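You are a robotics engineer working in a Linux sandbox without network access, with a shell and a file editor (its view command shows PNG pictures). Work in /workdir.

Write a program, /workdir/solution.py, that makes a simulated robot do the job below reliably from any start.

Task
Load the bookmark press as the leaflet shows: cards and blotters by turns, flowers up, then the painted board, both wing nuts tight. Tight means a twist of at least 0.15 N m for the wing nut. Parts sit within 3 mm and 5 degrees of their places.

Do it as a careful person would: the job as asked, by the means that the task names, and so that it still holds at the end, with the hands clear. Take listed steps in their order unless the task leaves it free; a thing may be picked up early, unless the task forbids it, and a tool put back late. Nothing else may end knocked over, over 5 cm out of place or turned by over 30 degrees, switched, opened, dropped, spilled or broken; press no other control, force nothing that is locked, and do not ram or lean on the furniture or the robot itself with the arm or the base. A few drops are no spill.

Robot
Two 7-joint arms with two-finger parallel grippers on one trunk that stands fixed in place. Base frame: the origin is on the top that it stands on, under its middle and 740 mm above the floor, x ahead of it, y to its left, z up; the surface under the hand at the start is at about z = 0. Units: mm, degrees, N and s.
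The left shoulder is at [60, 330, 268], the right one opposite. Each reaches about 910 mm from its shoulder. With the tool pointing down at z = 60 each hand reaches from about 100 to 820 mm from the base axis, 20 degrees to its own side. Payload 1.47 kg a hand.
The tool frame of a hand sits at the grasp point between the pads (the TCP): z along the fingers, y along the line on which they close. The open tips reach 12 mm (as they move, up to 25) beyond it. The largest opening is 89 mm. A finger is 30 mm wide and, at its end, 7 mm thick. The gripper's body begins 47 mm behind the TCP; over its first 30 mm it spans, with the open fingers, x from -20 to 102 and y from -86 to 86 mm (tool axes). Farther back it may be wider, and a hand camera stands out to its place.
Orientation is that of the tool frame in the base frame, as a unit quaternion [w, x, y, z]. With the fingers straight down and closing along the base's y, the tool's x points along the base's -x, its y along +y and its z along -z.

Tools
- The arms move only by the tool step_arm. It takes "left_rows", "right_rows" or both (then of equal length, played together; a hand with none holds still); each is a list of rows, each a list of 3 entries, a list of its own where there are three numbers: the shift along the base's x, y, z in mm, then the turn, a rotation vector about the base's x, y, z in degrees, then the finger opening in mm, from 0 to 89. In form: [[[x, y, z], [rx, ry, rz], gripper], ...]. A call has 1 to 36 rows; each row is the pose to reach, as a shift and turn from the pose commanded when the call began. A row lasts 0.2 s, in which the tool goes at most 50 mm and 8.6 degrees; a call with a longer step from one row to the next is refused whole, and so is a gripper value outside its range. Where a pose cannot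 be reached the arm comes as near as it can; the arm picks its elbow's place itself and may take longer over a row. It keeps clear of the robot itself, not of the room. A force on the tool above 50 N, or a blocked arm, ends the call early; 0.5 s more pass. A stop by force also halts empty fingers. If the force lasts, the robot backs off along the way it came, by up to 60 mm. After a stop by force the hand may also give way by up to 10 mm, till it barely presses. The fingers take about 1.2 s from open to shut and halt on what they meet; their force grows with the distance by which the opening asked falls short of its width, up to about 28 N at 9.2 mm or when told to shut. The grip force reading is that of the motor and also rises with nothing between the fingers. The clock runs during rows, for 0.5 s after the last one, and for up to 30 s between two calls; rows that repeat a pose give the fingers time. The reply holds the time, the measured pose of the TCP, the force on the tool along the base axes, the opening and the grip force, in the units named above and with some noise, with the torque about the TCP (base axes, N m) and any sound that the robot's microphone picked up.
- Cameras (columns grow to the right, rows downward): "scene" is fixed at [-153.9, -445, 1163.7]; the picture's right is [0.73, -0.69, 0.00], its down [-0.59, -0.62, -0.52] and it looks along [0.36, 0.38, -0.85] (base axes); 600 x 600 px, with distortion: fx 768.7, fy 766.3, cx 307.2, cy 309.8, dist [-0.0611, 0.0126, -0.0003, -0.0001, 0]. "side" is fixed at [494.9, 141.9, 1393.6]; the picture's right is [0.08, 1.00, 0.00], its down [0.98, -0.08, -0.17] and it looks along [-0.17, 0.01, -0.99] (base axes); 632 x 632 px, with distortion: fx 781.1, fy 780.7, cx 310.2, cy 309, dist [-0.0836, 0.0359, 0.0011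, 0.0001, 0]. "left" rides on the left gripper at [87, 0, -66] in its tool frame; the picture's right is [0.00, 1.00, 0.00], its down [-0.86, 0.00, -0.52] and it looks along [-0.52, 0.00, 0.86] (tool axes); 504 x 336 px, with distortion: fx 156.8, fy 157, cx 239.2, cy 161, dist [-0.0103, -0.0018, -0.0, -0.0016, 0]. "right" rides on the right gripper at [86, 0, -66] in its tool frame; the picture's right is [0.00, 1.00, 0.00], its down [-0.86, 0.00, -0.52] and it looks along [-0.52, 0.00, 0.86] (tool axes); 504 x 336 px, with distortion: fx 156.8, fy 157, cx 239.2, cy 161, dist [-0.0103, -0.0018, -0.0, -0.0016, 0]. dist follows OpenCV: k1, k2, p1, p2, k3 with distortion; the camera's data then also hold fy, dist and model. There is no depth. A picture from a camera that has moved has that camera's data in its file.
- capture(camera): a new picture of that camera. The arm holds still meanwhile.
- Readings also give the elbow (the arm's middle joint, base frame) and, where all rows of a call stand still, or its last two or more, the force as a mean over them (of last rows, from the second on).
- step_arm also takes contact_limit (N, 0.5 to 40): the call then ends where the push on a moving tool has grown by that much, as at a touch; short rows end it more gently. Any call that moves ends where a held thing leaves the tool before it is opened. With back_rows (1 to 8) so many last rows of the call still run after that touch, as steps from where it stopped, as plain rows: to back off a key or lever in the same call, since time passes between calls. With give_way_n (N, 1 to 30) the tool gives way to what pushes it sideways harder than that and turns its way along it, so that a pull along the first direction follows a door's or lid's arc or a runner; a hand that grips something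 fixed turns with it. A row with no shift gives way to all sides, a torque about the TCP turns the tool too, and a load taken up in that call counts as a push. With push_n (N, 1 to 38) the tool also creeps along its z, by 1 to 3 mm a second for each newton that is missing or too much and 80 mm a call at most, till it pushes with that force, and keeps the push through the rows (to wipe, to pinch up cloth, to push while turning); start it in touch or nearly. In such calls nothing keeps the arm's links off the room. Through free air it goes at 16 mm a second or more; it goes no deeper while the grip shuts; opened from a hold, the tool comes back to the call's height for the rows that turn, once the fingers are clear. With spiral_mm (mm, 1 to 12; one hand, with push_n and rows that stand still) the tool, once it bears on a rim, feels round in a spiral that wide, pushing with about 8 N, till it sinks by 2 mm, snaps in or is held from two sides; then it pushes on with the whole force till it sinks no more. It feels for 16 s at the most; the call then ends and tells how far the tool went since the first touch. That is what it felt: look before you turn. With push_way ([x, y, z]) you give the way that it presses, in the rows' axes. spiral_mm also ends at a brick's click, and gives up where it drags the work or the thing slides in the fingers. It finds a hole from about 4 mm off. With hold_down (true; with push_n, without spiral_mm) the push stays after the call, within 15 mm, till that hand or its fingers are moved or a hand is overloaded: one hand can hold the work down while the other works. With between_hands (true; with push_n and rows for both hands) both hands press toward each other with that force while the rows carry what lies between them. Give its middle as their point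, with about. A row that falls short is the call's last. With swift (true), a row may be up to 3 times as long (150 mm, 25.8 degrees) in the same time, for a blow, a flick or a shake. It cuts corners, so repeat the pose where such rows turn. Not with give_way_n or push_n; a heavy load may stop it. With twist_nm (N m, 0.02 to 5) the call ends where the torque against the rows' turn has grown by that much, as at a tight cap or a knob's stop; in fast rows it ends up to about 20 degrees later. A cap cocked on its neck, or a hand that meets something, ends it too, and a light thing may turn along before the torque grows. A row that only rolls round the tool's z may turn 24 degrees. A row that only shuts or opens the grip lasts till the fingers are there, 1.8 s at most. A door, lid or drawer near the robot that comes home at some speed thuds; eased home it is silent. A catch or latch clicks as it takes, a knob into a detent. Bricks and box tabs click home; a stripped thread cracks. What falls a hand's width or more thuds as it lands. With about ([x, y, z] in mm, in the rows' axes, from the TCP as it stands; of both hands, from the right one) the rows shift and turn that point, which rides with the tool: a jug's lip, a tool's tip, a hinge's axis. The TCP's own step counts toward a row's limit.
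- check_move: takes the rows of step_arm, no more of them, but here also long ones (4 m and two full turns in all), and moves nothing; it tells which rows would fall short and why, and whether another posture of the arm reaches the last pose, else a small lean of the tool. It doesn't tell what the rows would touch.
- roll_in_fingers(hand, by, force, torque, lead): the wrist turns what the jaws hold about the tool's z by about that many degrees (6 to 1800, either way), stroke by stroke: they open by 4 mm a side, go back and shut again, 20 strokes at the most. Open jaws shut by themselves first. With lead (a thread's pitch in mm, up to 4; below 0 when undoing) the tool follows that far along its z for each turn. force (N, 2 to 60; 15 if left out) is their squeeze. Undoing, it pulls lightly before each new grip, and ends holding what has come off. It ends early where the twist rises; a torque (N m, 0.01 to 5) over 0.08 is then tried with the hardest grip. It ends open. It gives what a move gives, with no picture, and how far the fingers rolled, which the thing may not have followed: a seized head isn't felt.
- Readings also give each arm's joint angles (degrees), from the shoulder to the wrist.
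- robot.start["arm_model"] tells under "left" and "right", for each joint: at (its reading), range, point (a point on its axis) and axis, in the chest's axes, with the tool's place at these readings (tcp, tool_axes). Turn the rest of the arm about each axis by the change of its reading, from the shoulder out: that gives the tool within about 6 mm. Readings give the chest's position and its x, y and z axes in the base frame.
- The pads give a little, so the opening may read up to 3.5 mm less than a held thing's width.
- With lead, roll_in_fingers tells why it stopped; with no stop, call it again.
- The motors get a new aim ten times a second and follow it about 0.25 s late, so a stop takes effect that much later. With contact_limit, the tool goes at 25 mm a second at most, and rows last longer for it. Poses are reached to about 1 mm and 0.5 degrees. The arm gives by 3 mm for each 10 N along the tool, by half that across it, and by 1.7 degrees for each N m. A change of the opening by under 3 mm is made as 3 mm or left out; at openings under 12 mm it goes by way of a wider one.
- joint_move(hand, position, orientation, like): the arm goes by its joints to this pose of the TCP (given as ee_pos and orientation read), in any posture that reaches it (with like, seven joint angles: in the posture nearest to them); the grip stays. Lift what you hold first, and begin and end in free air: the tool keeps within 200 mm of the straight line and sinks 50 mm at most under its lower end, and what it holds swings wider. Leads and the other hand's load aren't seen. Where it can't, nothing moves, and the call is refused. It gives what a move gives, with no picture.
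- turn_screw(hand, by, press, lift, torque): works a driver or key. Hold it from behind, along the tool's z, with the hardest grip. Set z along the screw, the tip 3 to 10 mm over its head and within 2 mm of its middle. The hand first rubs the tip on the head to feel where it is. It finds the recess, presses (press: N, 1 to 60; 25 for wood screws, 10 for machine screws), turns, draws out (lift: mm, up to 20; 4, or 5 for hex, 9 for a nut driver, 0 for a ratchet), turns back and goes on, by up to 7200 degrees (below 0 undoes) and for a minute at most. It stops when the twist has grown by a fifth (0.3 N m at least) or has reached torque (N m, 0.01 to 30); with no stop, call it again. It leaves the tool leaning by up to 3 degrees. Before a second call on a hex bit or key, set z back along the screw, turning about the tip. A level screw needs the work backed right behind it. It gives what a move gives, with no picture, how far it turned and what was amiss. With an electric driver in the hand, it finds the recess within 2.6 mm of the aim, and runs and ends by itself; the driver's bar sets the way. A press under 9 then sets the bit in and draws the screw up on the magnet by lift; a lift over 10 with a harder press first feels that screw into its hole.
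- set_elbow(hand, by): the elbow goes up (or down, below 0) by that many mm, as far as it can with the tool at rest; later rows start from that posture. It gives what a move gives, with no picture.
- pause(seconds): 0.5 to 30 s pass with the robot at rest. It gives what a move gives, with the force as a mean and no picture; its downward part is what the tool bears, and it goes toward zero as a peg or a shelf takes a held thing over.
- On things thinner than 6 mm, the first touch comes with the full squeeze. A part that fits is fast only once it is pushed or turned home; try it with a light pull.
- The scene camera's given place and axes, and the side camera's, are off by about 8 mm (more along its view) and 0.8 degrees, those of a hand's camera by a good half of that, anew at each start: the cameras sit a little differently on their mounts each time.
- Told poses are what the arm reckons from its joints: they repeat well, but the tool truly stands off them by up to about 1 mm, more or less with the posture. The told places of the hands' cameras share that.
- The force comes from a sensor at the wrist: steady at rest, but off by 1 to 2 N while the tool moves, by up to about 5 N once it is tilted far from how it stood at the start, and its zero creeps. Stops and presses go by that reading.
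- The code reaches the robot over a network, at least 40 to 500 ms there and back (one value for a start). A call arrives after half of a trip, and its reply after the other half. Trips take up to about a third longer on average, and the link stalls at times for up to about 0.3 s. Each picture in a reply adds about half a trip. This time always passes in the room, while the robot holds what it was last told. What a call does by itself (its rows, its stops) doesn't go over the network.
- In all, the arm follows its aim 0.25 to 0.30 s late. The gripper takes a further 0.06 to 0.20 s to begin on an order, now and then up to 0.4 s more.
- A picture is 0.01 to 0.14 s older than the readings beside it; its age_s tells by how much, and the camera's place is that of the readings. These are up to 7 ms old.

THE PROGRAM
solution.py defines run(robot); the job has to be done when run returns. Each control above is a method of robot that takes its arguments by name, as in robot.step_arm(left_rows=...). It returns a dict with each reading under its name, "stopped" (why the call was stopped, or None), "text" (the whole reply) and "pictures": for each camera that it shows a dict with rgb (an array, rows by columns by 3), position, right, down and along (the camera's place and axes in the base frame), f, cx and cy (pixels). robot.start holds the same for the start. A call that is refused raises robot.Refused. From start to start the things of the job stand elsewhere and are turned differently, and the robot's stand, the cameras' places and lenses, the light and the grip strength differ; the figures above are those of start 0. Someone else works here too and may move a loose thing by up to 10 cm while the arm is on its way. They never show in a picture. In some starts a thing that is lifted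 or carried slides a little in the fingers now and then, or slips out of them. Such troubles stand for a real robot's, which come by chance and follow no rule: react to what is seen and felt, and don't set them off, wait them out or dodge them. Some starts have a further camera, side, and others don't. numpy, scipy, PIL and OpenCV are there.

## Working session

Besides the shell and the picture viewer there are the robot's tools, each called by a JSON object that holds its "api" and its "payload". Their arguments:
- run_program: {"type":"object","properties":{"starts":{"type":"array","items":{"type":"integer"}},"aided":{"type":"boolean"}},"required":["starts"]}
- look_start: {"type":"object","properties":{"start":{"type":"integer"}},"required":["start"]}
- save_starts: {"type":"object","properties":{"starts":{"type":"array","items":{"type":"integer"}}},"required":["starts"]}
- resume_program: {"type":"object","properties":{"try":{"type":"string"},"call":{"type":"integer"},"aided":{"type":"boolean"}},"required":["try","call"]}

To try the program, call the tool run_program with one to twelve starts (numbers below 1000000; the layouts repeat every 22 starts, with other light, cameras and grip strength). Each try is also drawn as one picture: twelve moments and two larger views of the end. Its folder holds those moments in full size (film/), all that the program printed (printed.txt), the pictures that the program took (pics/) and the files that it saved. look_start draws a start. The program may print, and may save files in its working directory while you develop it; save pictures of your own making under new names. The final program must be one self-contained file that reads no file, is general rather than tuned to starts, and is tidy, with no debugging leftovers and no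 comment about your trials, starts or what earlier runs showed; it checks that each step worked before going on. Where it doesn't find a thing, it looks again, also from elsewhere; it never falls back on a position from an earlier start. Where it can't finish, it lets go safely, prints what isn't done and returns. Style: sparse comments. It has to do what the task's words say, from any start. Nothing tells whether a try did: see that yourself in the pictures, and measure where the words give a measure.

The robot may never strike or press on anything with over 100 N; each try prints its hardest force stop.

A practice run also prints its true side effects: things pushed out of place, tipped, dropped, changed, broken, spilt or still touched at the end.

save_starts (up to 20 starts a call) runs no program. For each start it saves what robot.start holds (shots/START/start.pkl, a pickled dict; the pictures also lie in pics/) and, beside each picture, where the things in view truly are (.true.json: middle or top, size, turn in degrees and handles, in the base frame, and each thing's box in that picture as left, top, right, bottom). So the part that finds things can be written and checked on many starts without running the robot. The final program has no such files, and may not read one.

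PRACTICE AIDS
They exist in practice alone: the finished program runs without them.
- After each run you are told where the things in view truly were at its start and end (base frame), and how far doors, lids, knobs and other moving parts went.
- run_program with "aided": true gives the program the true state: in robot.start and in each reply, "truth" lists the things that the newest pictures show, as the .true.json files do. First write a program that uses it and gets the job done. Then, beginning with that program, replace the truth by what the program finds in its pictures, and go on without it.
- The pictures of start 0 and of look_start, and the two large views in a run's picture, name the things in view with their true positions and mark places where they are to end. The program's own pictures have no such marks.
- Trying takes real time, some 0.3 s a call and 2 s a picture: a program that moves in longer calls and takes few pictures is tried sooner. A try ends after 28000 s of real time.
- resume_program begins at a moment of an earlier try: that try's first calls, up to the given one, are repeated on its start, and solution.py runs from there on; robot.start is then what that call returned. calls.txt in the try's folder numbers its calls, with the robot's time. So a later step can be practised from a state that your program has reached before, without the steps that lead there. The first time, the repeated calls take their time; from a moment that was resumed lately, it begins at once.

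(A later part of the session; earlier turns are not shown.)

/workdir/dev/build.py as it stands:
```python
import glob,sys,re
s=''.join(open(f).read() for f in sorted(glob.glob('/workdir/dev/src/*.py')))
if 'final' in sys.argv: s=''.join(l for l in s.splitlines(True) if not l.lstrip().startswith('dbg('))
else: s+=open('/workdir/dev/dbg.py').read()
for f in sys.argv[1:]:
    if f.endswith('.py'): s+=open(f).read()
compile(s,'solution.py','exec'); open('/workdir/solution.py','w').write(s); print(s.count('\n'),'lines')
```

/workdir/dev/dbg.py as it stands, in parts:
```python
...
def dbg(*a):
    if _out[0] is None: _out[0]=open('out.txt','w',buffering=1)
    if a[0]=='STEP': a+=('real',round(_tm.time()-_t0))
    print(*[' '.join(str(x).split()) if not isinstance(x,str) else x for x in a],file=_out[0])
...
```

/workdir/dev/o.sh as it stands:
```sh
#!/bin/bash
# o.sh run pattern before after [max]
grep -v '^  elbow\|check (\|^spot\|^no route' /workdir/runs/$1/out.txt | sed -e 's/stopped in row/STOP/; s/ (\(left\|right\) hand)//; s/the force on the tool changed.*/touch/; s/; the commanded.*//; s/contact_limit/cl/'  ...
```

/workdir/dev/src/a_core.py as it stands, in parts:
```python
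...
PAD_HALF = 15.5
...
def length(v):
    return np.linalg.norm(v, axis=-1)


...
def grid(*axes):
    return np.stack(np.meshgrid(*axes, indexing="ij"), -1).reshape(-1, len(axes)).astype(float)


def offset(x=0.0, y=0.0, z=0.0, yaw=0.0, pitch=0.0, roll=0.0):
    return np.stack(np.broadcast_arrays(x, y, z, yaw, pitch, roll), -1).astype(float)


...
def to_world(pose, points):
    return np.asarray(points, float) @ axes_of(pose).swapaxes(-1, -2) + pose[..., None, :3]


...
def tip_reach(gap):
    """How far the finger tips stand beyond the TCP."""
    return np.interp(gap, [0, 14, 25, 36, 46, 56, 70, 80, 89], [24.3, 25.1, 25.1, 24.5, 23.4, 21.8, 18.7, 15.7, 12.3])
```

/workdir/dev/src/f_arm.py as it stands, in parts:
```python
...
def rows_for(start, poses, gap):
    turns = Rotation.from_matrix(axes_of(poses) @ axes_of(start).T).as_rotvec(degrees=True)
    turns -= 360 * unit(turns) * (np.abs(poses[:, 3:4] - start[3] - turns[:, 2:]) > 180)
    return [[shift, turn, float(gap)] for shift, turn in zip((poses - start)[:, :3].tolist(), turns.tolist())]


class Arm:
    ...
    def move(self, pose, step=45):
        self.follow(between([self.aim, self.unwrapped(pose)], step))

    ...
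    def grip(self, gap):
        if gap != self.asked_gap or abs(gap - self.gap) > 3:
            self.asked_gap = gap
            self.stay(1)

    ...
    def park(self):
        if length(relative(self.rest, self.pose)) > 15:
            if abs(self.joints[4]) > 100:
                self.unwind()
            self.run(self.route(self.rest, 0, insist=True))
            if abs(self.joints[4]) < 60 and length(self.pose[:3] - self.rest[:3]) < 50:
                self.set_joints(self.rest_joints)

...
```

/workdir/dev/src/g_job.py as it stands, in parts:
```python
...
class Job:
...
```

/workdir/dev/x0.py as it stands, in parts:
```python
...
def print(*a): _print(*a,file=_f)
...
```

```bash
cd /workdir && dev/o.sh 023_start20 'STEP the second wing' 0 90
```

```text
STEP the second wing nut real 1312
  r 828.6 [208.9 43.1 105.5 -77.09 -0.29 0.38] 88.8 [-0.8, 0.9, 0.1] 0.02   
  r 831.5 [ 190.6 -237.4 75.1 -19.73 20.26 0.22] 88.8 [-1.0, 1.1, -0.6] 0.07    #107
  r 833.3 [ 217.2 -327.8 75.8 -39.92 20.12 0.05] 88.8 [-0.5, 0.5, 0.2] 0.04    #108
  r 836.4 [ 141.7 -200.5 75.5 -0.16 20.04 -0.26] 88.8 [-0.8, 0.9, 0.4] 0.07    #109
nut right [ 118. -254. 7.] [ 121.62 -247.47 8.61 8.49 0. 113. ] [ 122.84 -255.67 5.09] 0.27 0.0 ('T', [123.0, -255.0, 5.0], 8.0, 113)
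  r 840.9 [305.1 1.9 109.4 -80.1 -0.4 -0.12] 88.8 [-0.5, 0.8, 0.1] 0.03    #110
  r 845.5 [247.2 42.9 110.1 140.12 0.08 0.22] 88.8 [-0.6, 1.0, 0.1] 0.03    #111
  r 849.5 [ 258.8 55.5 110.5 -100.14 -0. 0. ] 88.8 [-0.6, 0.6, 0.0] 0.02   
  r 853.3 [271.5 67.1 109.6 20.04 0.11 0.02] 88.8 [-0.6, 0.8, 0.4] 0.02    #112
fit board 3 [288.75 62.27 42.55 12.34 -0.09 0.03] 0.8 0.99 0.58
bolts 3 3
press right 6 [288.75 62.27 41. 12.34 0. 0. ]  ('T', [289.0, 62.0, 25.0], 13.0, 0)
  l 856.0 [ 329.6 600.5 329.7 -134.97 0.21 0.09] 30.0 [-0.2, 0.1, 0.4] -0.02   
  r 860.0 [ 329.3 -233.6 223.9 -98.76 -0.15 0.17] 88.8 [-0.4, 0.8, 0.5] 0.02   
  r 863.8 [ 384.9 -515.5 329.9 149.73 -0.14 -0.08] 88.8 [-0.7, 0.9, 0.4] 0.02   
  l 868.0 [261.7 311.5 253.3 105.32 -8.58 -0.09] 30.0 [-0.4, 0.3, 0.5] -0.02   
  l 871.8 [194.7 22.4 176.8 -14.28 -16.8 0.02] 30.0 [-0.1, 0.3, 0.6] -0.02   
  l 876.0 [ 148.6 -172.8 125.2 -95.26 -22.8 -0.18] 30.0 [-0.4, 0.4, 0.5] 0.0   ['left hand out of reach, approached as far as the arm can']
TROUBLE the left hand did not arrive (out of reach)
  l 877.2 [ 148.7 -172.7 125.2 -95.26 -22.8 -0.18] 48.1 [-0.3, 0.4, 0.5] 0.0   
  l 878.2 [ 149.4 -172.3 154.7 -95.26 -22.8 -0.18] 48.1 [-0.2, 0.3, 0.5] -0.01   
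  l 883.4 [241.4 223.4 244.6 68.46 -11.14 0.05] 48.1 [-0.2, 0.2, 0.2] -0.02   
  l 888.4 [ 329.5 600.6 330.4 -134.82 -0.04 0.11] 48.1 [-0.1, 0.3, 0.5] -0.02   
  joints [ -0.24 -36.84 -27.65 117.2 -21.45 89.89 20.31] [ 0. -36.9 -27.8 117.2 -21.6 90. 20.5]
  joints [-44.99 -18.88 0. 119.21 -0. 79.68 0.02] [-43.9 -18.7 -1.1 119.1 -0.1 79.7 0.1]
  l 893.2 [ 330.3 600.4 330. -134.97 0.02 0.26] 88.4 [-0.3, 0.2, 0.5] -0.01   
  l 895.5 [306.2 499.3 249.4 -83.43 22.81 -0.25] 88.4 [-0.2, 0.3, 0.4] -0.02   
  raised [-37.6 -43.3 15.4 152.6 -12.2 62.9 75.9] [306.6 499.5 249.5 -83.53 22.63 -0.27] #113
  l 898.6 [363.7 237.5 220.8 -84.8 23.53 -0.08] 88.4 [0.1, 0.2, 0.4] -0.01   
  raised [ 1. -21.5 26.5 137.9 -11. 73.9 124.4] [363.3 237.7 220.4 -84.78 23.45 0.01] #114
  l 901.7 [ 327.7 20.7 229.1 -103.32 21.76 0.01] 88.4 [0.1, 0.3, 0.2] -0.01    #115
  l 903.5 [ 194.8 25.1 183.4 -104.63 19.74 0.26] 88.4 [0.0, 0.2, 0.3] -0.01    #116
  l 907.2 [ 330. 600.6 330.2 -134.87 -0.26 0.02] 88.4 [-0.2, 0.5, 0.3] -0.01   
  joints [-44.99 -18.88 0. 119.21 -0. 79.68 0.02] [-43.8 -18.9 -0.9 119.4 -0.5 79.5 0.4]
  r 912.1 [ 304.9 -493.4 225.4 84.16 21.05 0.07] 88.8 [-0.5, 0.9, 0.5] 0.05   
  raised [-35.4 -42.9 14.2 155.9 -11.8 59.9 76.7] [ 305.5 -492.2 225.7 84.33 20.73 0.12] #117
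  r 915.4 [ 340.5 -264.6 241.7 96.51 25.19 0.13] 88.8 [-0.6, 1.0, 0.3] 0.04   
  raised [ 9.6 -32.2 18.2 144.4 -14.6 75. 112.9] [ 340.5 -264.8 242.2 96.37 25.03 -0.08] #118
  r 918.8 [298.3 -27.6 231.9 94.29 19.72 0.09] 88.8 [-1.0, 0.7, -0.2] 0.06    #119
  r 920.2 [206.6 -24.2 159.6 96.1 22.72 -0.1 ] 88.8 [-0.3, 0.3, 0.5] 0.02    #120
room (-548.0, 648.0) -798.0 532.0 60.0 0.7725861
  r 929.4 [ 384.2 -515.1 329.8 150.09 -0.08 0.14] 88.8 [-0.9, 0.9, 0.2] 0.01   
  joints [-29.66 -20.36 0. 120.49 -0. 79.88 0.35] [-30. -20.6 0.3 120.8 0.1 79.7 0.4]
  l 935.9 [272.3 122.5 110.6 99.98 -0.09 0.07] 88.4 [-0.1, 0.4, 0.4] -0.01    #121
  l 940.1 [ 272.1 80.9 110. -139.76 -0.15 0.07] 88.4 [-0.2, 0.1, 0.6] -0.02   
  raised [ 13.6 -20.3 37.3 154.9 18.4 42.9 75.6] [ 272.3 81.5 109.7 -139.87 -0.15 0.07] #122
fit board 2 [289.23 61.52 42.61 12. 0.29 0.02] 0.79 0.94 0.58
bolts 2 2
press left 6 [289.23 61.52 41. 12. 0. 0. ]  ('T', [289.0, 62.0, 25.0], 13.0, 0)
survey True {}
  l 947.4 [222.3 46.9 113.2 96.16 -0.01 0.16] 88.4 [-0.2, 0.3, 0.2] -0.01   
  l 951.2 [175.6 14.2 115.5 -20.15 0.06 0.34] 88.4 [-0.1, 0.4, 0.2] -0.01    #123
  l 952.8 [193.3 -76. 95. -19.92 0.19 0.43] 88.4 [-0.4, 0.5, 0.3] -0.01    #124
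  l 954.8 [270.9 44.7 75.4 -0. -0.11 0.11] 88.4 [-0.3, 0.4, 0.4] -0.01    #125
nut left [184. 44. 7.] [189.94 44.76 47.79 44.89 -10.25 91.29] [196.32 38.41 47.59] 0.05 0.04 ('T', [209.0, 44.0, 52.0], -76.0, 0)
  l 960.9 [299. 313.5 213.7 108.96 -0. 0. ] 88.4 [-0.6, 0.4, 0.3] -0.01   
  l 964.7 [ 329.8 600.3 329.7 -134.97 0.11 0.04] 88.4 [-0.3, 0.3, 0.2] -0.01   
  r 969.9 [ 79.4 -174.8 75.7 139.98 20.26 0.1 ] 88.8 [-0.6, 1.1, 0.5] -0.01   
  raised [ 87.4 -41.4 15.7 177.2 -3.2 58.3 139.9] [ 79.8 -174.2 75.6 140.16 19.93 0.25] #126
  r 973.5 [ 167.4 -208. 75. 99.76 20.13 -0.25] 88.8 [-1.0, 0.8, 0.1] 0.05    #127
  r 976.5 [ 13.8 -191.8 75.2 160.11 20.33 -0.06] 88.8 [-0.4, 1.2, 0.5] -0.05   
  raised [113.6 -43.5 15.3 178.1 -1.6 60.8 144.3] [ 13.8 -192.2 75. 160. 20.1 -0.04] #128
nut right [ 124. -248. 7.] [ 121.68 -247.51 8.61 8.43 0. 113. ] [ 122.9 -255.7 5.09] 0.33 0.0 ('T', [123.0, -255.0, 5.0], 8.0, 113)
  r 983.3 [304.6 0.9 109.4 -79.86 -0.32 -0.03] 88.8 [-1.0, 0.9, 0.1] 0.0   
  raised [142.2 -9. -88.4 138.4 -13.5 42.9 -36. ] [304.3 1.2 109.7 -80.18 -0.16 -0.01] #129
  r 989.6 [247.1 42.8 110.1 140.23 -0. 0. ] 88.8 [-0.6, 1.2, 0.4] 0.01    #130
  r 993.6 [258.8 54.4 110. -99.66 -0.16 0.01] 88.8 [-0.9, 1.2, 0.3] 0.01   
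  r 997.6 [271. 66.1 110. 20.04 -0.09 -0.13] 88.8 [-1.0, 1.1, 0.4] 0.01    #131
fit board 3 [288.64 62.23 42.36 12.29 -0.14 0.08] 0.8 0.99 0.58
bolts 7 7
press right 6 [288.64 62.23 41. 12.29 0. 0. ]  ('T', [289.0, 62.0, 25.0], 13.0, 0)
  l 1000.3 [ 329.7 599.9 329.6 -135.08 0.15 -0.06] 30.3 [-0.4, 0.4, 0.3] -0.01   
  r 1005.0 [ 330.6 -233.8 223.3 -98.44 -0.17 -0.15] 88.8 [-0.9, 1.0, 0.5] 0.01   
  r 1008.6 [ 385.8 -514.9 330.2 150.2 -0.14 -0.08] 88.8 [-0.8, 0.9, 1.0] 0.01   
  joints [-29.66 -20.36 0. 120.49 -0. 79.88 0.35] [-29.7 -20.4 0. 120.6 0.1 79.8 0.3]
  l 1014.8 [262. 311. 253.2 105.16 -8.42 -0.06] 30.3 [-0.6, 0.6, 0.1] -0.01   
  l 1018.7 [194. 22. 176.6 -14.53 -16.92 0.07] 30.3 [-0.3, 0.3, 0.4] -0.02   
  l 1022.6 [ 149.6 -172.3 125.8 -95.03 -22.78 -0.06] 30.3 [0.3, 0.8, 0.5] -0.03   ['left hand out of reach, approached as far as the arm can']
TROUBLE the left hand did not arrive (out of reach)
  l 1023.8 [ 150.1 -172.1 125.6 -94.86 -22.78 -0.1 ] 48.5 [-0.3, 0.6, 0.4] 0.01   
  l 1025.0 [ 149.9 -171.7 155.7 -94.86 -22.78 -0.1 ] 48.5 [-0.4, 0.4, 0.4] 0.01   
  l 1030.1 [241.7 223.5 244.4 68.99 -10.75 -0.15] 48.5 [-0.1, 0.5, 0.3] -0.01   
  l 1035.1 [ 329.8 601.3 330.5 -134.61 0.02 0.26] 48.5 [-0.2, 0.2, 0.4] 0.0   
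  joints [ -1.79 -35.19 -27.7 117.45 -20.2 88.49 19.21] [ -2.9 -34.9 -27. 117.5 -19.6 88.2 18.7]
  joints [-44.99 -18.88 0. 119.21 -0. 79.68 0.02] [-43.8 -18.7 -1. 119.1 -0.4 79.7 0.2]
  l 1039.8 [ 330.2 600.5 329.7 -135.23 0.04 -0.11] 88.4 [-0.1, 0.4, 0.3] 0.0   
  l 1041.9 [ 347.9 466.2 225.3 -104.25 24.29 0.17] 88.4 [0.1, 0.3, 0.2] 0.0   
  raised [-28.1 -42. 14.2 157.5 -14.1 51.6 66.8] [ 348.2 466.2 225.5 -104.41 24.22 0.23] #132
  l 1045.2 [319.6 230.7 239.4 -97.91 17.85 -0.17] 88.4 [0.0, 0.4, 0.2] -0.01   
  raised [ 16.6 -34.8 14.4 145.6 -8.6 74.9 112.9] [319.8 231.1 239.6 -98.07 17.68 -0.19] #133
```

```bash
cd /workdir && grep -A 260 'STEP the second wing' runs/023_start15/out.txt | grep -B1 'no route' | cut -c1-230 | head -40; echo; grep 'check (' runs/023_start15/out.txt | sed 's/[0-9]\+/N/g' | cut -c1-80 | sort | uniq -c | sort -rn | head; grep -n 'no route\|^grasp left\|^grasp right' runs/023_start20/out.txt | cut -c1-200 | head -40
```

```text
  check (row 17: joint 2, 7 at its end (1 is at the shoulder); short by 4.0 mm and 5.0 degrees; an
no route right [ 154.65 -352.64 33.57 174.82 -25. -10. ] 6 [ 6.7 -1.9 24.4 140.2 1.3 41.5 10.3]
--
  check (row 28: the arm would meet the robot's body; short by 19.0 mm and 0.0 degrees; no clear p
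no route right [ 163.91 -355.61 34.2 9.82 45. 20. ] 8 [ 6.7 -1.9 24.4 140.2 1.3 41.5 10.3]
--
  check (row 17: joint 2, 7 at its end (1 is at the shoulder); short by 11.0 mm and 13.0 degrees; 
no route right [ 158.33 -350.56 29.9 159.82 -25. 0. ] 6 [ 6.7 -1.9 24.4 140.2 1.3 41.5 10.3]
--
  check (row 30: the arm would meet the robot's body; short by 20.0 mm and 0.0 degrees; no clear p
no route right [ 170.2 -344.71 32.03 24.82 45. 10. ] 8 [ 6.7 -1.9 24.4 140.2 1.3 41.5 10.3]
--
  check (row 17: the arm would meet the robot's body; short by 9.0 mm and 7.0 degrees; no clear po
no route right [ 165.74 -345.31 34.46 -35.18 45. -20. ] 8 [ 6.7 -1.9 24.4 140.2 1.3 41.5 10.3]
--
  check (row 32: the arm would meet the robot's body; short by 15.0 mm and 0.0 degrees; no clear p
no route right [ 173.93 -330.42 27.08 54.82 65. 10. ] 8 [ 6.7 -1.9 24.4 140.2 1.3 41.5 10.3]
--
  check (row 22: the arm would meet the robot's body; short by 11.0 mm and 0.0 degrees; no clear p
no route right [ 167.32 -353.87 34.19 -20.18 65. 0. ] 8 [ 6.7 -1.9 24.4 140.2 1.3 41.5 10.3]
--
  check (row 17: joint 2, 7 at its end (1 is at the shoulder); short by 8.0 mm and 10.0 degrees; a
no route right [ 160.06 -350.21 33.28 -170.18 -25. -10. ] 6 [ 6.7 -1.9 24.4 140.2 1.3 41.5 10.3]
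--
  check (row 14: joint 2, 7 at its end (1 is at the shoulder); short by 8.0 mm and 5.0 degrees; no
no route right [ 154.65 -352.64 33.57 174.82 -25. -10. ] 8 [ 43.2 -14.7 1.6 115.5 0.3 79.2 -0.1]
--
  check (row 30: the arm would meet the robot's body; short by 18.0 mm and 0.0 degrees; no clear p
no route right [ 163.91 -355.61 34.2 9.82 45. 20. ] 8 [ 43.2 -14.7 1.6 115.5 0.3 79.2 -0.1]
--
  check (row 14: joint 2, 7 at its end (1 is at the shoulder); short by 13.0 mm and 9.0 degrees; a
no route right [ 158.33 -350.56 29.9 159.82 -25. 0. ] 8 [ 43.2 -14.7 1.6 115.5 0.3 79.2 -0.1]
--
  check (row 32: the arm would meet the robot's body; short by 20.0 mm and 0.0 degrees; no clear p
no route right [ 170.2 -344.71 32.03 24.82 45. 10. ] 8 [ 43.2 -14.7 1.6 115.5 0.3 79.2 -0.1]
--
  check (row 18: the arm would meet the robot's body; short by 19.0 mm and 15.0 degrees; no clear 
no route right [ 165.74 -345.31 34.46 -35.18 45. -20. ] 8 [ 43.2 -14.7 1.6 115.5 0.3 79.2 -0.1]
--
  check (row 30: the arm would meet the robot's body; short by 15.0 mm and 0.0 degrees; no clear p

   1818   check (row N: the arm would meet the robot's body; short by N.N mm and N.N deg
    329   check (row N: joint N, N at its end (N is at the shoulder); short by N.N mm an
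     61   check (row N: joint N at its end (N is at the shoulder); short by N.N mm and N
     24   check (row N: the arm is stretched; short by N.N mm and N.N degrees; no clear 
     12   check (row N: the arm is stretched; short by N.N mm and N.N degrees; another p
522:grasp right [ 32.21 -82.9 29.68 -12.49 30. 0. ] 45 0.27 False
548:grasp right [ 31.91 -82.75 29.68 -12.52 30. 0. ] 45 0.27 False
572:grasp right [ 32.05 -82.8 29.68 -12.01 30. 0. ] 45 0.27 False
596:grasp right [ 41.44 -84.84 28.99 -12.15 45. 0. ] 45 0.27 False
632:grasp right [ 549.85 -458.24 29.46 -89.83 -25. 0. ] 45 0.13 True
1013:grasp left [ 130.24 -241.66 25.15 67.78 65. 0. ] 43 2.18 False
1114:grasp right [ 126.02 -252.11 29.55 -111.59 -25. 0. ] 43 3.04 False
1144:no route left [ 134.64 -256.34 30.46 42.99 65. -10. ] 6 [-44. -19.1 -0.9 119.5 -0.2 79.4 0.2]
1153:no route left [ 131.65 -266.69 30. -137.01 -25. 0. ] 8 [-44. -19.1 -0.9 119.5 -0.2 79.4 0.2]
1249:no route left [ 131.69 -266.89 30. -137.92 -25. 0. ] 8 [-43.7 -19. -1. 119.3 -0.5 79.6 0.5]
1254:grasp left [ 136.55 -253.27 31.3 57.08 65. 0. ] 29 4.69 False
1464:grasp left [ 137.88 -251.65 25.31 67.63 65. 0. ] 36 3.43 False
1563:grasp left [ 138.76 -251.72 25.31 66.84 65. 0. ] 36 3.43 False
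1657:grasp left [ 138.85 -251.97 25.31 66.36 65. 0. ] 36 3.43 False
1748:grasp left [ 138.98 -251.97 25.31 66.9 65. 0. ] 36 2.39 False
```

```bash
cd /workdir && python dev/sh.py 023_start15 101 102 103 023_start20 107 108 109; cat dev/sh.py; head -5 runs/023_start15/calls.txt; grep -n '' runs/023_start15/calls.txt | awk '$0 ~ /81[0-9]\.[0-9] s|82[0-9]\.[0-9] s/' | head -8 | cut -c1-200
```

```text
exec(open('/workdir/dev/data.py').read())
def shots_of(run):
    f=open(glob.glob(f'/workdir/runs/{run}/shots.pkl')[0],'rb'); out=[]
    while True:
        try: p,g,m,pose,gap,hold,side,T=pickle.load(f)
        except EOFError: return out
        p['rgb']=cv2.imdecode(p['rgb'],1); s=Shot(p,g,m,pose,gap,PIL); s.side=side; s.T=T; out.append(s)
def tr(s,n): return [t for t in s.T if n in t['name'] and 'tray' not in t['name']]
if __name__=='__main__' and sys.argv[0].endswith('sh.py'):
    ims=[]
    for a in sys.argv[1:]:
        if 'start' in a: S=shots_of(a)
        elif a.endswith('l'): ims.append(PAL[S[int(a[:-1])].labels])
        else: ims.append(S[int(a)].raw)
    save('/workdir/dev/m0.png',tile(ims,2 if len(ims)<=4 else 3))
1 0.1 s check_move
2 3.9 s step_arm
3 7.5 s step_arm
4 7.6 s check_move
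5 12.3 s step_arm
575:575 811.6 s step_arm
576:576 814.7 s step_arm
577:577 814.8 s capture
578:578 814.9 s check_move
579:579 817.8 s step_arm
580:580 817.9 s capture
581:581 820.5 s step_arm
582:582 820.7 s check_move
```

View /workdir/dev/m0.png

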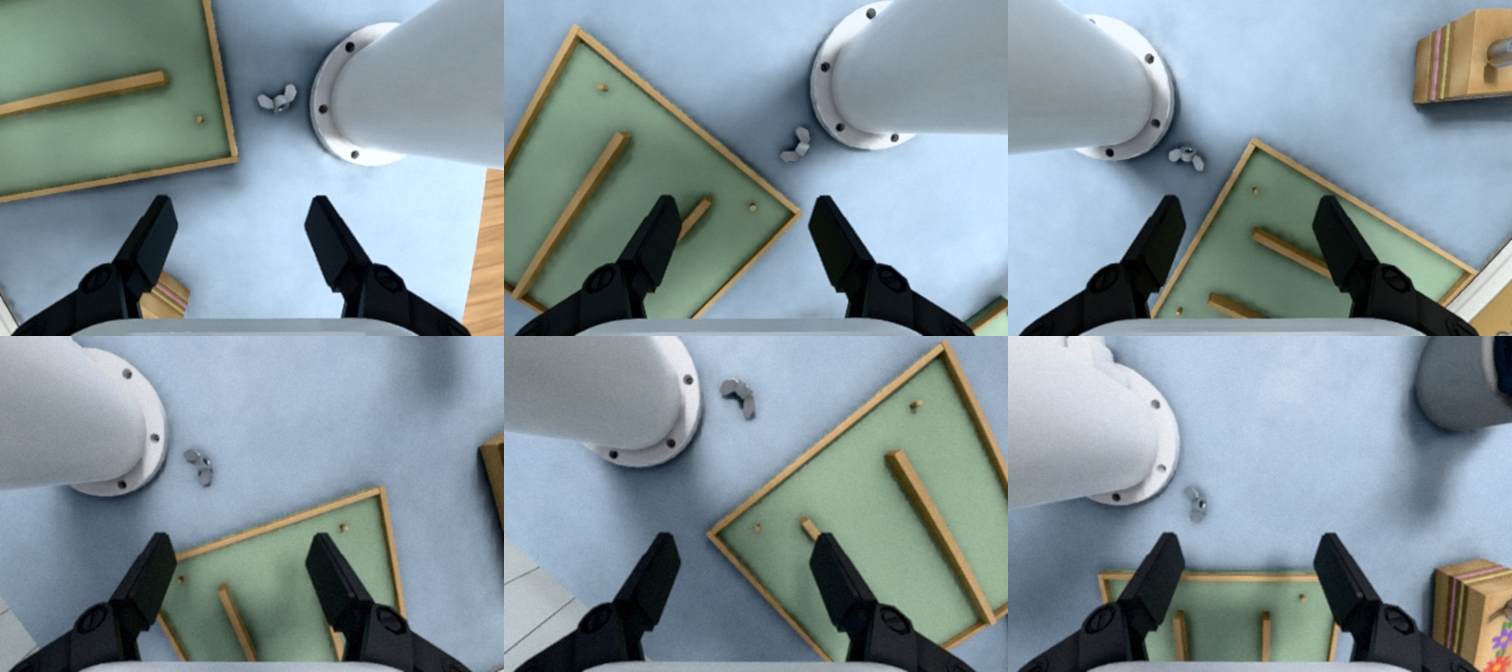

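```bash
cd /workdir && cp -r dev/src dev/src_023 && cat > dev/x3.py <<'EOF'


def run(robot):
    import re, pickle
    job = Job(robot)
    L, R = job.arms
    L.park()
    print(job.room.pillars)
    foot = job.room.pillars[2]
    res = []
    R.move(offset(330, -330, 150, 90))
    for gap in (89, 45, 14):
        R.grip(gap)
        for pitch, rel, roll in [(p, r, 0) for p in (30, 45, 55, 65) for r in (0, 25, 50, 75)] + [(p, r, 0) for p in (-12, -20, -29) for r in (180, 155, 130)] + \
                [(0, 90, 20), (0, 90, 35), (0, 90, 50), (0, 90, -35), (30, 70, 20), (30, 70, -20), (-25, 140, 20), (-25, 140, -20)]:
            hands = offset(foot[0] + np.arange(190, 84, -3.0), foot[1], 0, rel, pitch, roll)
            tips = to_world(hands[0], grid([-PAD_HALF, PAD_HALF], [-gap / 2 - 7, gap / 2 + 7], [-tip_reach(gap)]))
            hands[:, 2] = 1 - tips[:, 2].min()
            r = robot.check_move(right_rows=rows_for(R.aim, hands, gap))
            t = r['text']
            m = re.search(r'row (\d+)', t)
            k = int(m.group(1)) - 1 if m else -1
            tips = to_world(hands[k], grid([-PAD_HALF, PAD_HALF], [-gap / 2, gap / 2], [-tip_reach(gap)]))
            dbg(gap, pitch, rel, roll, hands[k, 0] - foot[0], length(tips[:, :2] - foot[:2]).round(), tips[:, 2].round(), t[t.find('('):][:150])
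            res.append((gap, hands[k], t))
    pickle.dump((foot, res), open('res.pkl', 'wb'))
EOF
python dev/build.py dev/x3.py
```

```text
1742 lines
```

{"api": "run_program", "payload": {"starts": [15], "aided": true}}

```text
start 15: the program ran to its end; ended at 23 s after 105 calls; force stops 0; side effects: none; picture: runs/024_start15/film.png
truly, at the start (base frame, mm): press base middle [388.0, -115.0, 25.0], turned -149.0 degrees; corrugated card middle [196.0, 136.0, 20.0], turned -95.0 degrees; daisy blotter middle [293.0, -430.0, 19.0], turned -90.0 degrees; corrugated card middle [282.0, 128.0, 20.0], turned -95.0 degrees; fern blotter middle [379.0, -430.0, 19.0], turned -90.0 degrees; corrugated card middle [368.0, 120.0, 20.0], turned -95.0 degrees; painted board middle [406.0, -452.0, 26.0], turned 102.0 degrees; wing nut middle [153.0, -346.0, 5.0], turned 10.0 degrees; wing nut middle [363.0, -635.0, 5.0], turned 23.0 degrees; bookmark press leaflet middle [625.0, -166.0, 133.0], turned -91.0 degrees; card tray middle [282.0, 128.0, 9.0], turned -95.0 degrees; blotter tray middle [355.0, -430.0, 9.0], turned -90.0 degrees
truly, at the end (base frame, mm): press base middle [388.0, -115.0, 25.0], turned -149.0 degrees; corrugated card middle [196.0, 136.0, 20.0], turned -95.0 degrees; daisy blotter middle [293.0, -430.0, 19.0], turned -90.0 degrees; corrugated card middle [282.0, 128.0, 20.0], turned -95.0 degrees; fern blotter middle [379.0, -430.0, 19.0], turned -90.0 degrees; corrugated card middle [368.0, 120.0, 20.0], turned -95.0 degrees; painted board middle [406.0, -452.0, 26.0], turned 102.0 degrees; wing nut middle [153.0, -346.0, 5.0], turned 10.0 degrees; wing nut middle [363.0, -635.0, 5.0], turned 23.0 degrees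; blotter tray middle [355.0, -430.0, 9.0], turned -90.0 degrees; bookmark press leaflet middle [625.0, -166.0, 133.0], turned -91.0 degrees
[[   0.     0.     0. ]
 [  60.   329.8    0. ]
 [  60.  -330.2    0. ]]
```

```bash
cd /workdir && python dev/build.py && cut -c1-220 runs/024_start15/out.txt
```

```text
1716 lines
  l 3.9 [394. 307.2 303. 116.24 -0. 0. ] 88.7 [-0.1, 0.0, 0.1] 0.0   
  l 7.6 [ 330.3 600.3 330.4 -134.72 -0.3 0.12] 88.7 [0.0, 0.0, 0.0] 0.0   
  r 11.4 [ 330.4 -330.8 150.6 89.84 0.08 -0.08] 88.7 [-0.1, -0.1, 0.2] 0.0   
89 30 0 0 136.0 [125. 125. 150. 150.] [16. 16. 1. 1.] (row 19: the arm would meet the robot's body; short by 3.0 mm and 0.0 degrees; no clear posture reaches the last pose from here; it does with the tool
89 30 25 0 121.0 [131. 90. 151. 117.] [16. 16. 1. 1.] (row 24: the arm would meet the robot's body; short by 3.0 mm and 0.0 degrees; no clear posture reaches the last pose from here)
89 30 50 0 121.0 [149. 76. 161. 98.] [16. 16. 1. 1.] (row 24: the arm would meet the robot's body; short by 5.0 mm and 0.0 degrees; no clear posture reaches the last pose from here)
89 30 75 0 142.0 [182. 94. 187. 103.] [16. 16. 1. 1.] (row 17: the arm would meet the robot's body; short by 3.0 mm and 0.0 degrees; no clear posture reaches the last pose from here)
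89 45 0 0 91.0 [ 84. 84. 103. 103.] [23. 23. 1. 1.] (row 34: the arm would meet the robot's body; short by 3.0 mm and 0.0 degrees; no clear posture reaches the last pose from here; it does with the tool
89 45 25 0 97.0 [109. 68. 124. 90.] [23. 23. 1. 1.] (row 32: the arm would meet the robot's body; short by 3.0 mm and 0.0 degrees; no clear posture reaches the last pose from here)
89 45 50 0 118.0 [146. 73. 156. 91.] [23. 23. 1. 1.] (row 25: the arm would meet the robot's body; short by 6.0 mm and 0.0 degrees; no clear posture reaches the last pose from here)
89 45 75 0 133.0 [174. 85. 177. 92.] [23. 23. 1. 1.] (row 20: the arm would meet the robot's body; short by 5.0 mm and 0.0 degrees; no clear posture reaches the last pose from here)
89 55 0 0 85.0 [80. 80. 95. 95.] [26. 26. 1. 1.] h
89 55 25 0 97.0 [110. 69. 122. 87.] [26. 26. 1. 1.] (row 32: the arm would meet the robot's body; short by 4.0 mm and 0.0 degrees; no clear posture reaches the last pose from here)
89 55 50 0 118.0 [146. 73. 154. 88.] [26. 26. 1. 1.] (row 25: the arm would meet the robot's body; short by 6.0 mm and 0.0 degrees; no clear posture reaches the last pose from here)
89 55 75 0 133.0 [174. 85. 176. 90.] [26. 26. 1. 1.] (row 20: the arm would meet the robot's body; short by 4.0 mm and 0.0 degrees; no clear posture reaches the last pose from here)
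89 65 0 0 85.0 [81. 81. 92. 92.] [29. 29. 1. 1.] h
89 65 25 0 97.0 [111. 70. 119. 83.] [29. 29. 1. 1.] (row 32: the arm would meet the robot's body; short by 5.0 mm and 0.0 degrees; no clear posture reaches the last pose from here; it does with the tool
89 65 50 0 121.0 [150. 77. 155. 88.] [29. 29. 1. 1.] (row 24: the arm would meet the robot's body; short by 3.0 mm and 0.0 degrees; no clear posture reaches the last pose from here)
89 65 75 0 130.0 [171. 83. 173. 86.] [29. 29. 1. 1.] (row 21: the arm would meet the robot's body; short by 6.0 mm and 0.0 degrees; no clear posture reaches the last pose from here)
89 -12 180 0 124.0 [144. 144. 115. 115.] [1. 1. 7. 7.] (row 23: the arm would meet the robot's body; short by 3.0 mm and 0.0 degrees; no clear posture reaches the last pose from here; it does with the tool
89 -12 155 0 127.0 [161. 128. 138. 98.] [1. 1. 7. 7.] (row 22: the arm would meet the robot's body; short by 3.0 mm and 0.0 degrees; no clear posture reaches the last pose from here)
89 -12 130 0 136.0 [179. 116. 164. 92.] [1. 1. 7. 7.] (row 19: the arm would meet the robot's body; short by 6.0 mm and 0.0 degrees; no clear posture reaches the last pose from here)
89 -20 180 0 91.0 [111. 111. 85. 85.] [ 1. 1. 12. 12.] (row 34: the arm would meet the robot's body; short by 6.0 mm and 0.0 degrees; no clear posture reaches the last pose from here; it does with the tool
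89 -20 155 0 97.0 [130. 98. 110. 69.] [ 1. 1. 12. 12.] (row 32: the arm would meet the robot's body; short by 4.0 mm and 0.0 degrees; no clear posture reaches the last pose from here)
89 -20 130 0 121.0 [163. 100. 149. 76.] [ 1. 1. 12. 12.] (row 24: the arm would meet the robot's body; short by 4.0 mm and 0.0 degrees; no clear posture reaches the last pose from here)
89 -29 180 0 85.0 [103. 103. 79. 79.] [ 1. 1. 16. 16.] h
89 -29 155 0 97.0 [128. 96. 109. 68.] [ 1. 1. 16. 16.] (row 32: the arm would meet the robot's body; short by 3.0 mm and 0.0 degrees; no clear posture reaches the last pose from here)
89 -29 130 0 121.0 [162. 98. 149. 76.] [ 1. 1. 16. 16.] (row 24: the arm would meet the robot's body; short by 3.0 mm and 0.0 degrees; no clear posture reaches the last pose from here)
89 0 90 20 136.0 [174. 91. 174. 91.] [ 3. 34. 3. 34.] (row 19: the arm would meet the robot's body; short by 5.0 mm and 0.0 degrees; no clear posture reaches the last pose from here)
89 0 90 35 130.0 [160. 88. 160. 88.] [ 5. 56. 5. 56.] (row 21: the arm would meet the robot's body; short by 5.0 mm and 0.0 degrees; no clear posture reaches the last pose from here)
89 0 90 50 121.0 [141. 84. 141. 84.] [ 6. 75. 6. 75.] (row 24: the arm would meet the robot's body; short by 5.0 mm and 0.0 degrees; no clear posture reaches the last pose from here)
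89 0 90 -35 190.0 [234. 161. 234. 161.] [56. 5. 56. 5.] (row 1: joint 4 at its end (1 is at the shoulder); short by 71.0 mm and 18.0 degrees; no clear posture reaches the last pose from here)
89 30 70 20 133.0 [164. 86. 169. 100.] [19. 45. 3. 29.] (row 20: the arm would meet the robot's body; short by 3.0 mm and 0.0 degrees; no clear posture reaches the last pose from here)
89 30 70 -20 169.0 [210. 125. 217. 134.] [45. 19. 29. 3.] (row 8: joint 4, 7 at its end (1 is at the shoulder); short by 5.0 mm and 1.0 degrees; no clear posture reaches the last pose from here)
89 -25 140 20 112.0 [141. 105. 125. 78.] [ 3. 31. 16. 44.] (row 27: the arm would meet the robot's body; short by 5.0 mm and 0.0 degrees; no clear posture reaches the last pose from here)
89 -25 140 -20 118.0 [162. 101. 145. 75.] [31. 3. 44. 16.] (row 25: the arm would meet the robot's body; short by 5.0 mm and 0.0 degrees; no clear posture reaches the last pose from here)
  r 16.4 [ 329.8 -329.8 150.3 89.84 0.24 -0.08] 45.2 [0.1, -0.4, 0.0] 0.0   
45 30 0 0 121.0 [ 98. 98. 125. 125.] [16. 16. 1. 1.] (row 24: the arm would meet the robot's body; short by 3.0 mm and 0.0 degrees; no clear posture reaches the last pose from here)
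45 30 25 0 121.0 [112. 89. 133. 115.] [16. 16. 1. 1.] (row 24: the arm would meet the robot's body; short by 3.0 mm and 0.0 degrees; no clear posture reaches the last pose from here)
45 30 50 0 112.0 [118. 79. 131. 97.] [16. 16. 1. 1.] (row 27: the arm would meet the robot's body; short by 4.0 mm and 0.0 degrees; no clear posture reaches the last pose from here)
45 30 75 0 133.0 [151. 106. 155. 112.] [16. 16. 1. 1.] (row 20: the arm would meet the robot's body; short by 5.0 mm and 0.0 degrees; no clear posture reaches the last pose from here)
45 45 0 0 91.0 [67. 67. 88. 88.] [23. 23. 1. 1.] (row 34: the arm would meet the robot's body; short by 6.0 mm and 0.0 degrees; no clear posture reaches the last pose from here)
45 45 25 0 103.0 [ 93. 69. 110. 90.] [23. 23. 1. 1.] (row 30: the arm would meet the robot's body; short by 5.0 mm and 0.0 degrees; no clear posture reaches the last pose from here)
45 45 50 0 112.0 [117. 77. 127. 92.] [23. 23. 1. 1.] (row 27: the arm would meet the robot's body; short by 5.0 mm and 0.0 degrees; no clear posture reaches the last pose from here)
45 45 75 0 124.0 [142. 97. 145. 101.] [23. 23. 1. 1.] (row 23: the arm would meet the robot's body; short by 3.0 mm and 0.0 degrees; no clear posture reaches the last pose from here)
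45 55 0 0 94.0 [70. 70. 87. 87.] [26. 26. 1. 1.] (row 33: the arm would meet the robot's body; short by 4.0 mm and 0.0 degrees; no clear posture reaches the last pose from here)
45 55 25 0 106.0 [ 96. 71. 109. 89.] [26. 26. 1. 1.] (row 29: the arm would meet the robot's body; short by 4.0 mm and 0.0 degrees; no clear posture reaches the last pose from here)
45 55 50 0 112.0 [117. 77. 125. 88.] [26. 26. 1. 1.] (row 27: the arm would meet the robot's body; short by 6.0 mm and 0.0 degrees; no clear posture reaches the last pose from here)
45 55 75 0 115.0 [134. 89. 135. 91.] [26. 26. 1. 1.] (row 26: the arm would meet the robot's body; short by 6.0 mm and 0.0 degrees; no clear posture reaches the last pose from here)
45 65 0 0 94.0 [70. 70. 82. 82.] [29. 29. 1. 1.] (row 33: the arm would meet the robot's body; short by 6.0 mm and 0.0 degrees; no clear posture reaches the last pose from here)
45 65 25 0 106.0 [ 96. 72. 106. 84.] [29. 29. 1. 1.] (row 29: the arm would meet the robot's body; short by 5.0 mm and 0.0 degrees; no clear posture reaches the last pose from here)
45 65 50 0 115.0 [120. 80. 125. 88.] [29. 29. 1. 1.] (row 26: the arm would meet the robot's body; short by 3.0 mm and 0.0 degrees; no clear posture reaches the last pose from here)
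45 65 75 0 115.0 [134. 89. 134. 90.] [29. 29. 1. 1.] (row 26: the arm would meet the robot's body; short by 4.0 mm and 0.0 degrees; no clear posture reaches the last pose from here)
45 -12 180 0 121.0 [133. 133. 103. 103.] [1. 1. 7. 7.] (row 24: the arm would meet the robot's body; short by 3.0 mm and 0.0 degrees; no clear posture reaches the last pose from here)
45 -12 155 0 124.0 [144. 126. 119. 97.] [1. 1. 7. 7.] (row 23: the arm would meet the robot's body; short by 6.0 mm and 0.0 degrees; no clear posture reaches the last pose from here)
45 -12 130 0 136.0 [160. 127. 143. 106.] [1. 1. 7. 7.] (row 19: the arm would meet the robot's body; short by 6.0 mm and 0.0 degrees; no clear posture reaches the last pose from here)
45 -20 180 0 94.0 [103. 103. 75. 75.] [ 1. 1. 12. 12.] (row 33: the arm would meet the robot's body; short by 3.0 mm and 0.0 degrees; no clear posture reaches the last pose from here)
45 -20 155 0 103.0 [120. 102. 97. 74.] [ 1. 1. 12. 12.] (row 30: the arm would meet the robot's body; short by 3.0 mm and 0.0 degrees; no clear posture reaches the last pose from here)
45 -20 130 0 112.0 [134. 101. 119. 80.] [ 1. 1. 12. 12.] (row 27: the arm would meet the robot's body; short by 3.0 mm and 0.0 degrees; no clear posture reaches the last pose from here)
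45 -29 180 0 91.0 [96. 96. 70. 70.] [ 1. 1. 16. 16.] (row 34: the arm would meet the robot's body; short by 4.0 mm and 0.0 degrees; no clear posture reaches the last pose from here)
45 -29 155 0 103.0 [116. 98. 95. 72.] [ 1. 1. 16. 16.] (row 30: the arm would meet the robot's body; short by 3.0 mm and 0.0 degrees; no clear posture reaches the last pose from here)
45 -29 130 0 112.0 [131. 97. 118. 79.] [ 1. 1. 16. 16.] (row 27: the arm would meet the robot's body; short by 4.0 mm and 0.0 degrees; no clear posture reaches the last pose from here)
45 0 90 20 124.0 [138. 96. 138. 96.] [ 3. 19. 3. 19.] (row 23: the arm would meet the robot's body; short by 3.0 mm and 0.0 degrees; no clear posture reaches the last pose from here)
45 0 90 35 118.0 [124. 87. 124. 87.] [ 5. 31. 5. 31.] (row 25: the arm would meet the robot's body; short by 6.0 mm and 0.0 degrees; no clear posture reaches the last pose from here)
45 0 90 50 115.0 [113. 84. 113. 84.] [ 6. 41. 6. 41.] (row 26: the arm would meet the robot's body; short by 6.0 mm and 0.0 degrees; no clear posture reaches the last pose from here)
45 0 90 -35 190.0 [222. 186. 222. 186.] [31. 5. 31. 5.] (row 1: joint 4 at its end (1 is at the shoulder); short by 73.0 mm and 18.0 degrees; no clear posture reaches the last pose from here)
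45 30 70 20 121.0 [127. 87. 133. 97.] [19. 32. 3. 16.] (row 24: the arm would meet the robot's body; short by 3.0 mm and 0.0 degrees; no clear posture reaches the last pose from here)
45 30 70 -20 169.0 [192. 149. 199. 156.] [32. 19. 16. 3.] (row 8: joint 4, 7 at its end (1 is at the shoulder); short by 5.0 mm and 1.0 degrees; no clear posture reaches the last pose from here)
45 -25 140 20 115.0 [125. 106. 107. 81.] [ 3. 17. 16. 30.] (row 26: the arm would meet the robot's body; short by 4.0 mm and 0.0 degrees; no clear posture reaches the last pose from here)
45 -25 140 -20 112.0 [138. 105. 121. 83.] [17. 3. 30. 16.] (row 27: the arm would meet the robot's body; short by 3.0 mm and 0.0 degrees; no clear posture reaches the last pose from here)
  r 20.5 [ 329.8 -329.9 150.3 89.84 0.16 -0. ] 14.5 [0.0, -0.1, 0.2] 0.0   
14 30 0 0 121.0 [ 95. 95. 122. 122.] [16. 16. 1. 1.] (row 24: the arm would meet the robot's body; short by 3.0 mm and 0.0 degrees; no clear posture reaches the last pose from here)
14 30 25 0 121.0 [102. 95. 125. 119.] [16. 16. 1. 1.] (row 24: the arm would meet the robot's body; short by 3.0 mm and 0.0 degrees; no clear posture reaches the last pose from here)
14 30 50 0 106.0 [ 98. 85. 112. 101.] [16. 16. 1. 1.] (row 29: the arm would meet the robot's body; short by 5.0 mm and 0.0 degrees; no clear posture reaches the last pose from here)
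14 30 75 0 127.0 [130. 116. 134. 120.] [16. 16. 1. 1.] (row 22: the arm would meet the robot's body; short by 3.0 mm and 0.0 degrees; no clear posture reaches the last pose from here)
14 45 0 0 97.0 [69. 69. 90. 90.] [23. 23. 1. 1.] (row 32: the arm would meet the robot's body; short by 5.0 mm and 0.0 degrees; no clear posture reaches the last pose from here)
14 45 25 0 100.0 [79. 71. 97. 91.] [23. 23. 1. 1.] (row 31: the arm would meet the robot's body; short by 6.0 mm and 0.0 degrees; no clear posture reaches the last pose from here)
14 45 50 0 103.0 [ 94. 81. 104. 93.] [23. 23. 1. 1.] (row 30: the arm would meet the robot's body; short by 4.0 mm and 0.0 degrees; no clear posture reaches the last pose from here)
14 45 75 0 118.0 [121. 107. 123. 110.] [23. 23. 1. 1.] (row 25: the arm would meet the robot's body; short by 5.0 mm and 0.0 degrees; no clear posture reaches the last pose from here)
14 55 0 0 97.0 [68. 68. 86. 86.] [26. 26. 1. 1.] (row 32: the arm would meet the robot's body; short by 6.0 mm and 0.0 degrees; no clear posture reaches the last pose from here)
14 55 25 0 103.0 [81. 74. 96. 89.] [26. 26. 1. 1.] (row 30: the arm would meet the robot's body; short by 4.0 mm and 0.0 degrees; no clear posture reaches the last pose from here)
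14 55 50 0 103.0 [ 93. 81. 102. 90.] [26. 26. 1. 1.] (row 30: the arm would meet the robot's body; short by 4.0 mm and 0.0 degrees; no clear posture reaches the last pose from here)
14 55 75 0 112.0 [115. 101. 116. 103.] [26. 26. 1. 1.] (row 27: the arm would meet the robot's body; short by 6.0 mm and 0.0 degrees; no clear posture reaches the last pose from here)
14 65 0 0 100.0 [71. 71. 84. 84.] [29. 29. 1. 1.] (row 31: the arm would meet the robot's body; short by 4.0 mm and 0.0 degrees; no clear posture reaches the last pose from here)
14 65 25 0 103.0 [82. 74. 92. 85.] [29. 29. 1. 1.] (row 30: the arm would meet the robot's body; short by 5.0 mm and 0.0 degrees; no clear posture reaches the last pose from here)
14 65 50 0 103.0 [93. 81. 99. 88.] [29. 29. 1. 1.] (row 30: the arm would meet the robot's body; short by 4.0 mm and 0.0 degrees; no clear posture reaches the last pose from here)
14 65 75 0 109.0 [112. 98. 113. 99.] [29. 29. 1. 1.] (row 28: the arm would meet the robot's body; short by 4.0 mm and 0.0 degrees; no clear posture reaches the last pose from here)
14 -12 180 0 118.0 [128. 128. 98. 98.] [1. 1. 7. 7.] (row 25: the arm would meet the robot's body; short by 6.0 mm and 0.0 degrees; no clear posture reaches the last pose from here)
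14 -12 155 0 127.0 [139. 133. 112. 106.] [1. 1. 7. 7.] (row 22: the arm would meet the robot's body; short by 3.0 mm and 0.0 degrees; no clear posture reaches the last pose from here)
14 -12 130 0 139.0 [151. 141. 133. 121.] [1. 1. 7. 7.] (row 18: the arm would meet the robot's body; short by 3.0 mm and 0.0 degrees; no clear posture reaches the last pose from here)
14 -20 180 0 94.0 [100. 100. 71. 71.] [ 1. 1. 12. 12.] (row 33: the arm would meet the robot's body; short by 4.0 mm and 0.0 degrees; no clear posture reaches the last pose from here)
14 -20 155 0 100.0 [108. 103. 84. 76.] [ 1. 1. 12. 12.] (row 31: the arm would meet the robot's body; short by 3.0 mm and 0.0 degrees; no clear posture reaches the last pose from here)
14 -20 130 0 106.0 [115. 105. 99. 87.] [ 1. 1. 12. 12.] (row 29: the arm would meet the robot's body; short by 5.0 mm and 0.0 degrees; no clear posture reaches the last pose from here)
14 -29 180 0 94.0 [96. 96. 69. 69.] [ 1. 1. 16. 16.] (row 33: the arm would meet the robot's body; short by 5.0 mm and 0.0 degrees; no clear posture reaches the last pose from here)
14 -29 155 0 100.0 [104. 99. 81. 74.] [ 1. 1. 16. 16.] (row 31: the arm would meet the robot's body; short by 4.0 mm and 0.0 degrees; no clear posture reaches the last pose from here)
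14 -29 130 0 100.0 [106. 96. 92. 80.] [ 1. 1. 16. 16.] (row 31: the arm would meet the robot's body; short by 5.0 mm and 0.0 degrees; no clear posture reaches the last pose from here)
14 0 90 20 121.0 [120. 107. 120. 107.] [3. 8. 3. 8.] (row 24: the arm would meet the robot's body; short by 5.0 mm and 0.0 degrees; no clear posture reaches the last pose from here)
14 0 90 35 103.0 [96. 84. 96. 84.] [ 5. 13. 5. 13.] (row 30: the arm would meet the robot's body; short by 5.0 mm and 0.0 degrees; no clear posture reaches the last pose from here)
14 0 90 50 106.0 [93. 84. 93. 84.] [ 6. 17. 6. 17.] (row 29: the arm would meet the robot's body; short by 4.0 mm and 0.0 degrees; no clear posture reaches the last pose from here)
14 0 90 -35 190.0 [211. 199. 211. 199.] [13. 5. 13. 5.] (row 1: joint 2, 4 at its end (1 is at the shoulder); short by 77.0 mm and 19.0 degrees; no clear posture reaches the last pose from here)
14 30 70 20 106.0 [ 98. 85. 104. 93.] [19. 23. 3. 7.] (row 29: the arm would meet the robot's body; short by 4.0 mm and 0.0 degrees; no clear posture reaches the last pose from here)
14 30 70 -20 169.0 [177. 164. 184. 171.] [23. 19. 7. 3.] (row 8: joint 4, 7 at its end (1 is at the shoulder); short by 5.0 mm and 1.0 degrees; no clear posture reaches the last pose from here)
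14 -25 140 20 103.0 [104. 98. 84. 76.] [ 3. 8. 16. 21.] (row 30: the arm would meet the robot's body; short by 5.0 mm and 0.0 degrees; no clear posture reaches the last pose from here)
14 -25 140 -20 109.0 [123. 113. 105. 93.] [ 8. 3. 21. 16.] (row 28: the arm would meet the robot's body; short by 5.0 mm and 0.0 degrees; no clear posture reaches the last pose from here)
```

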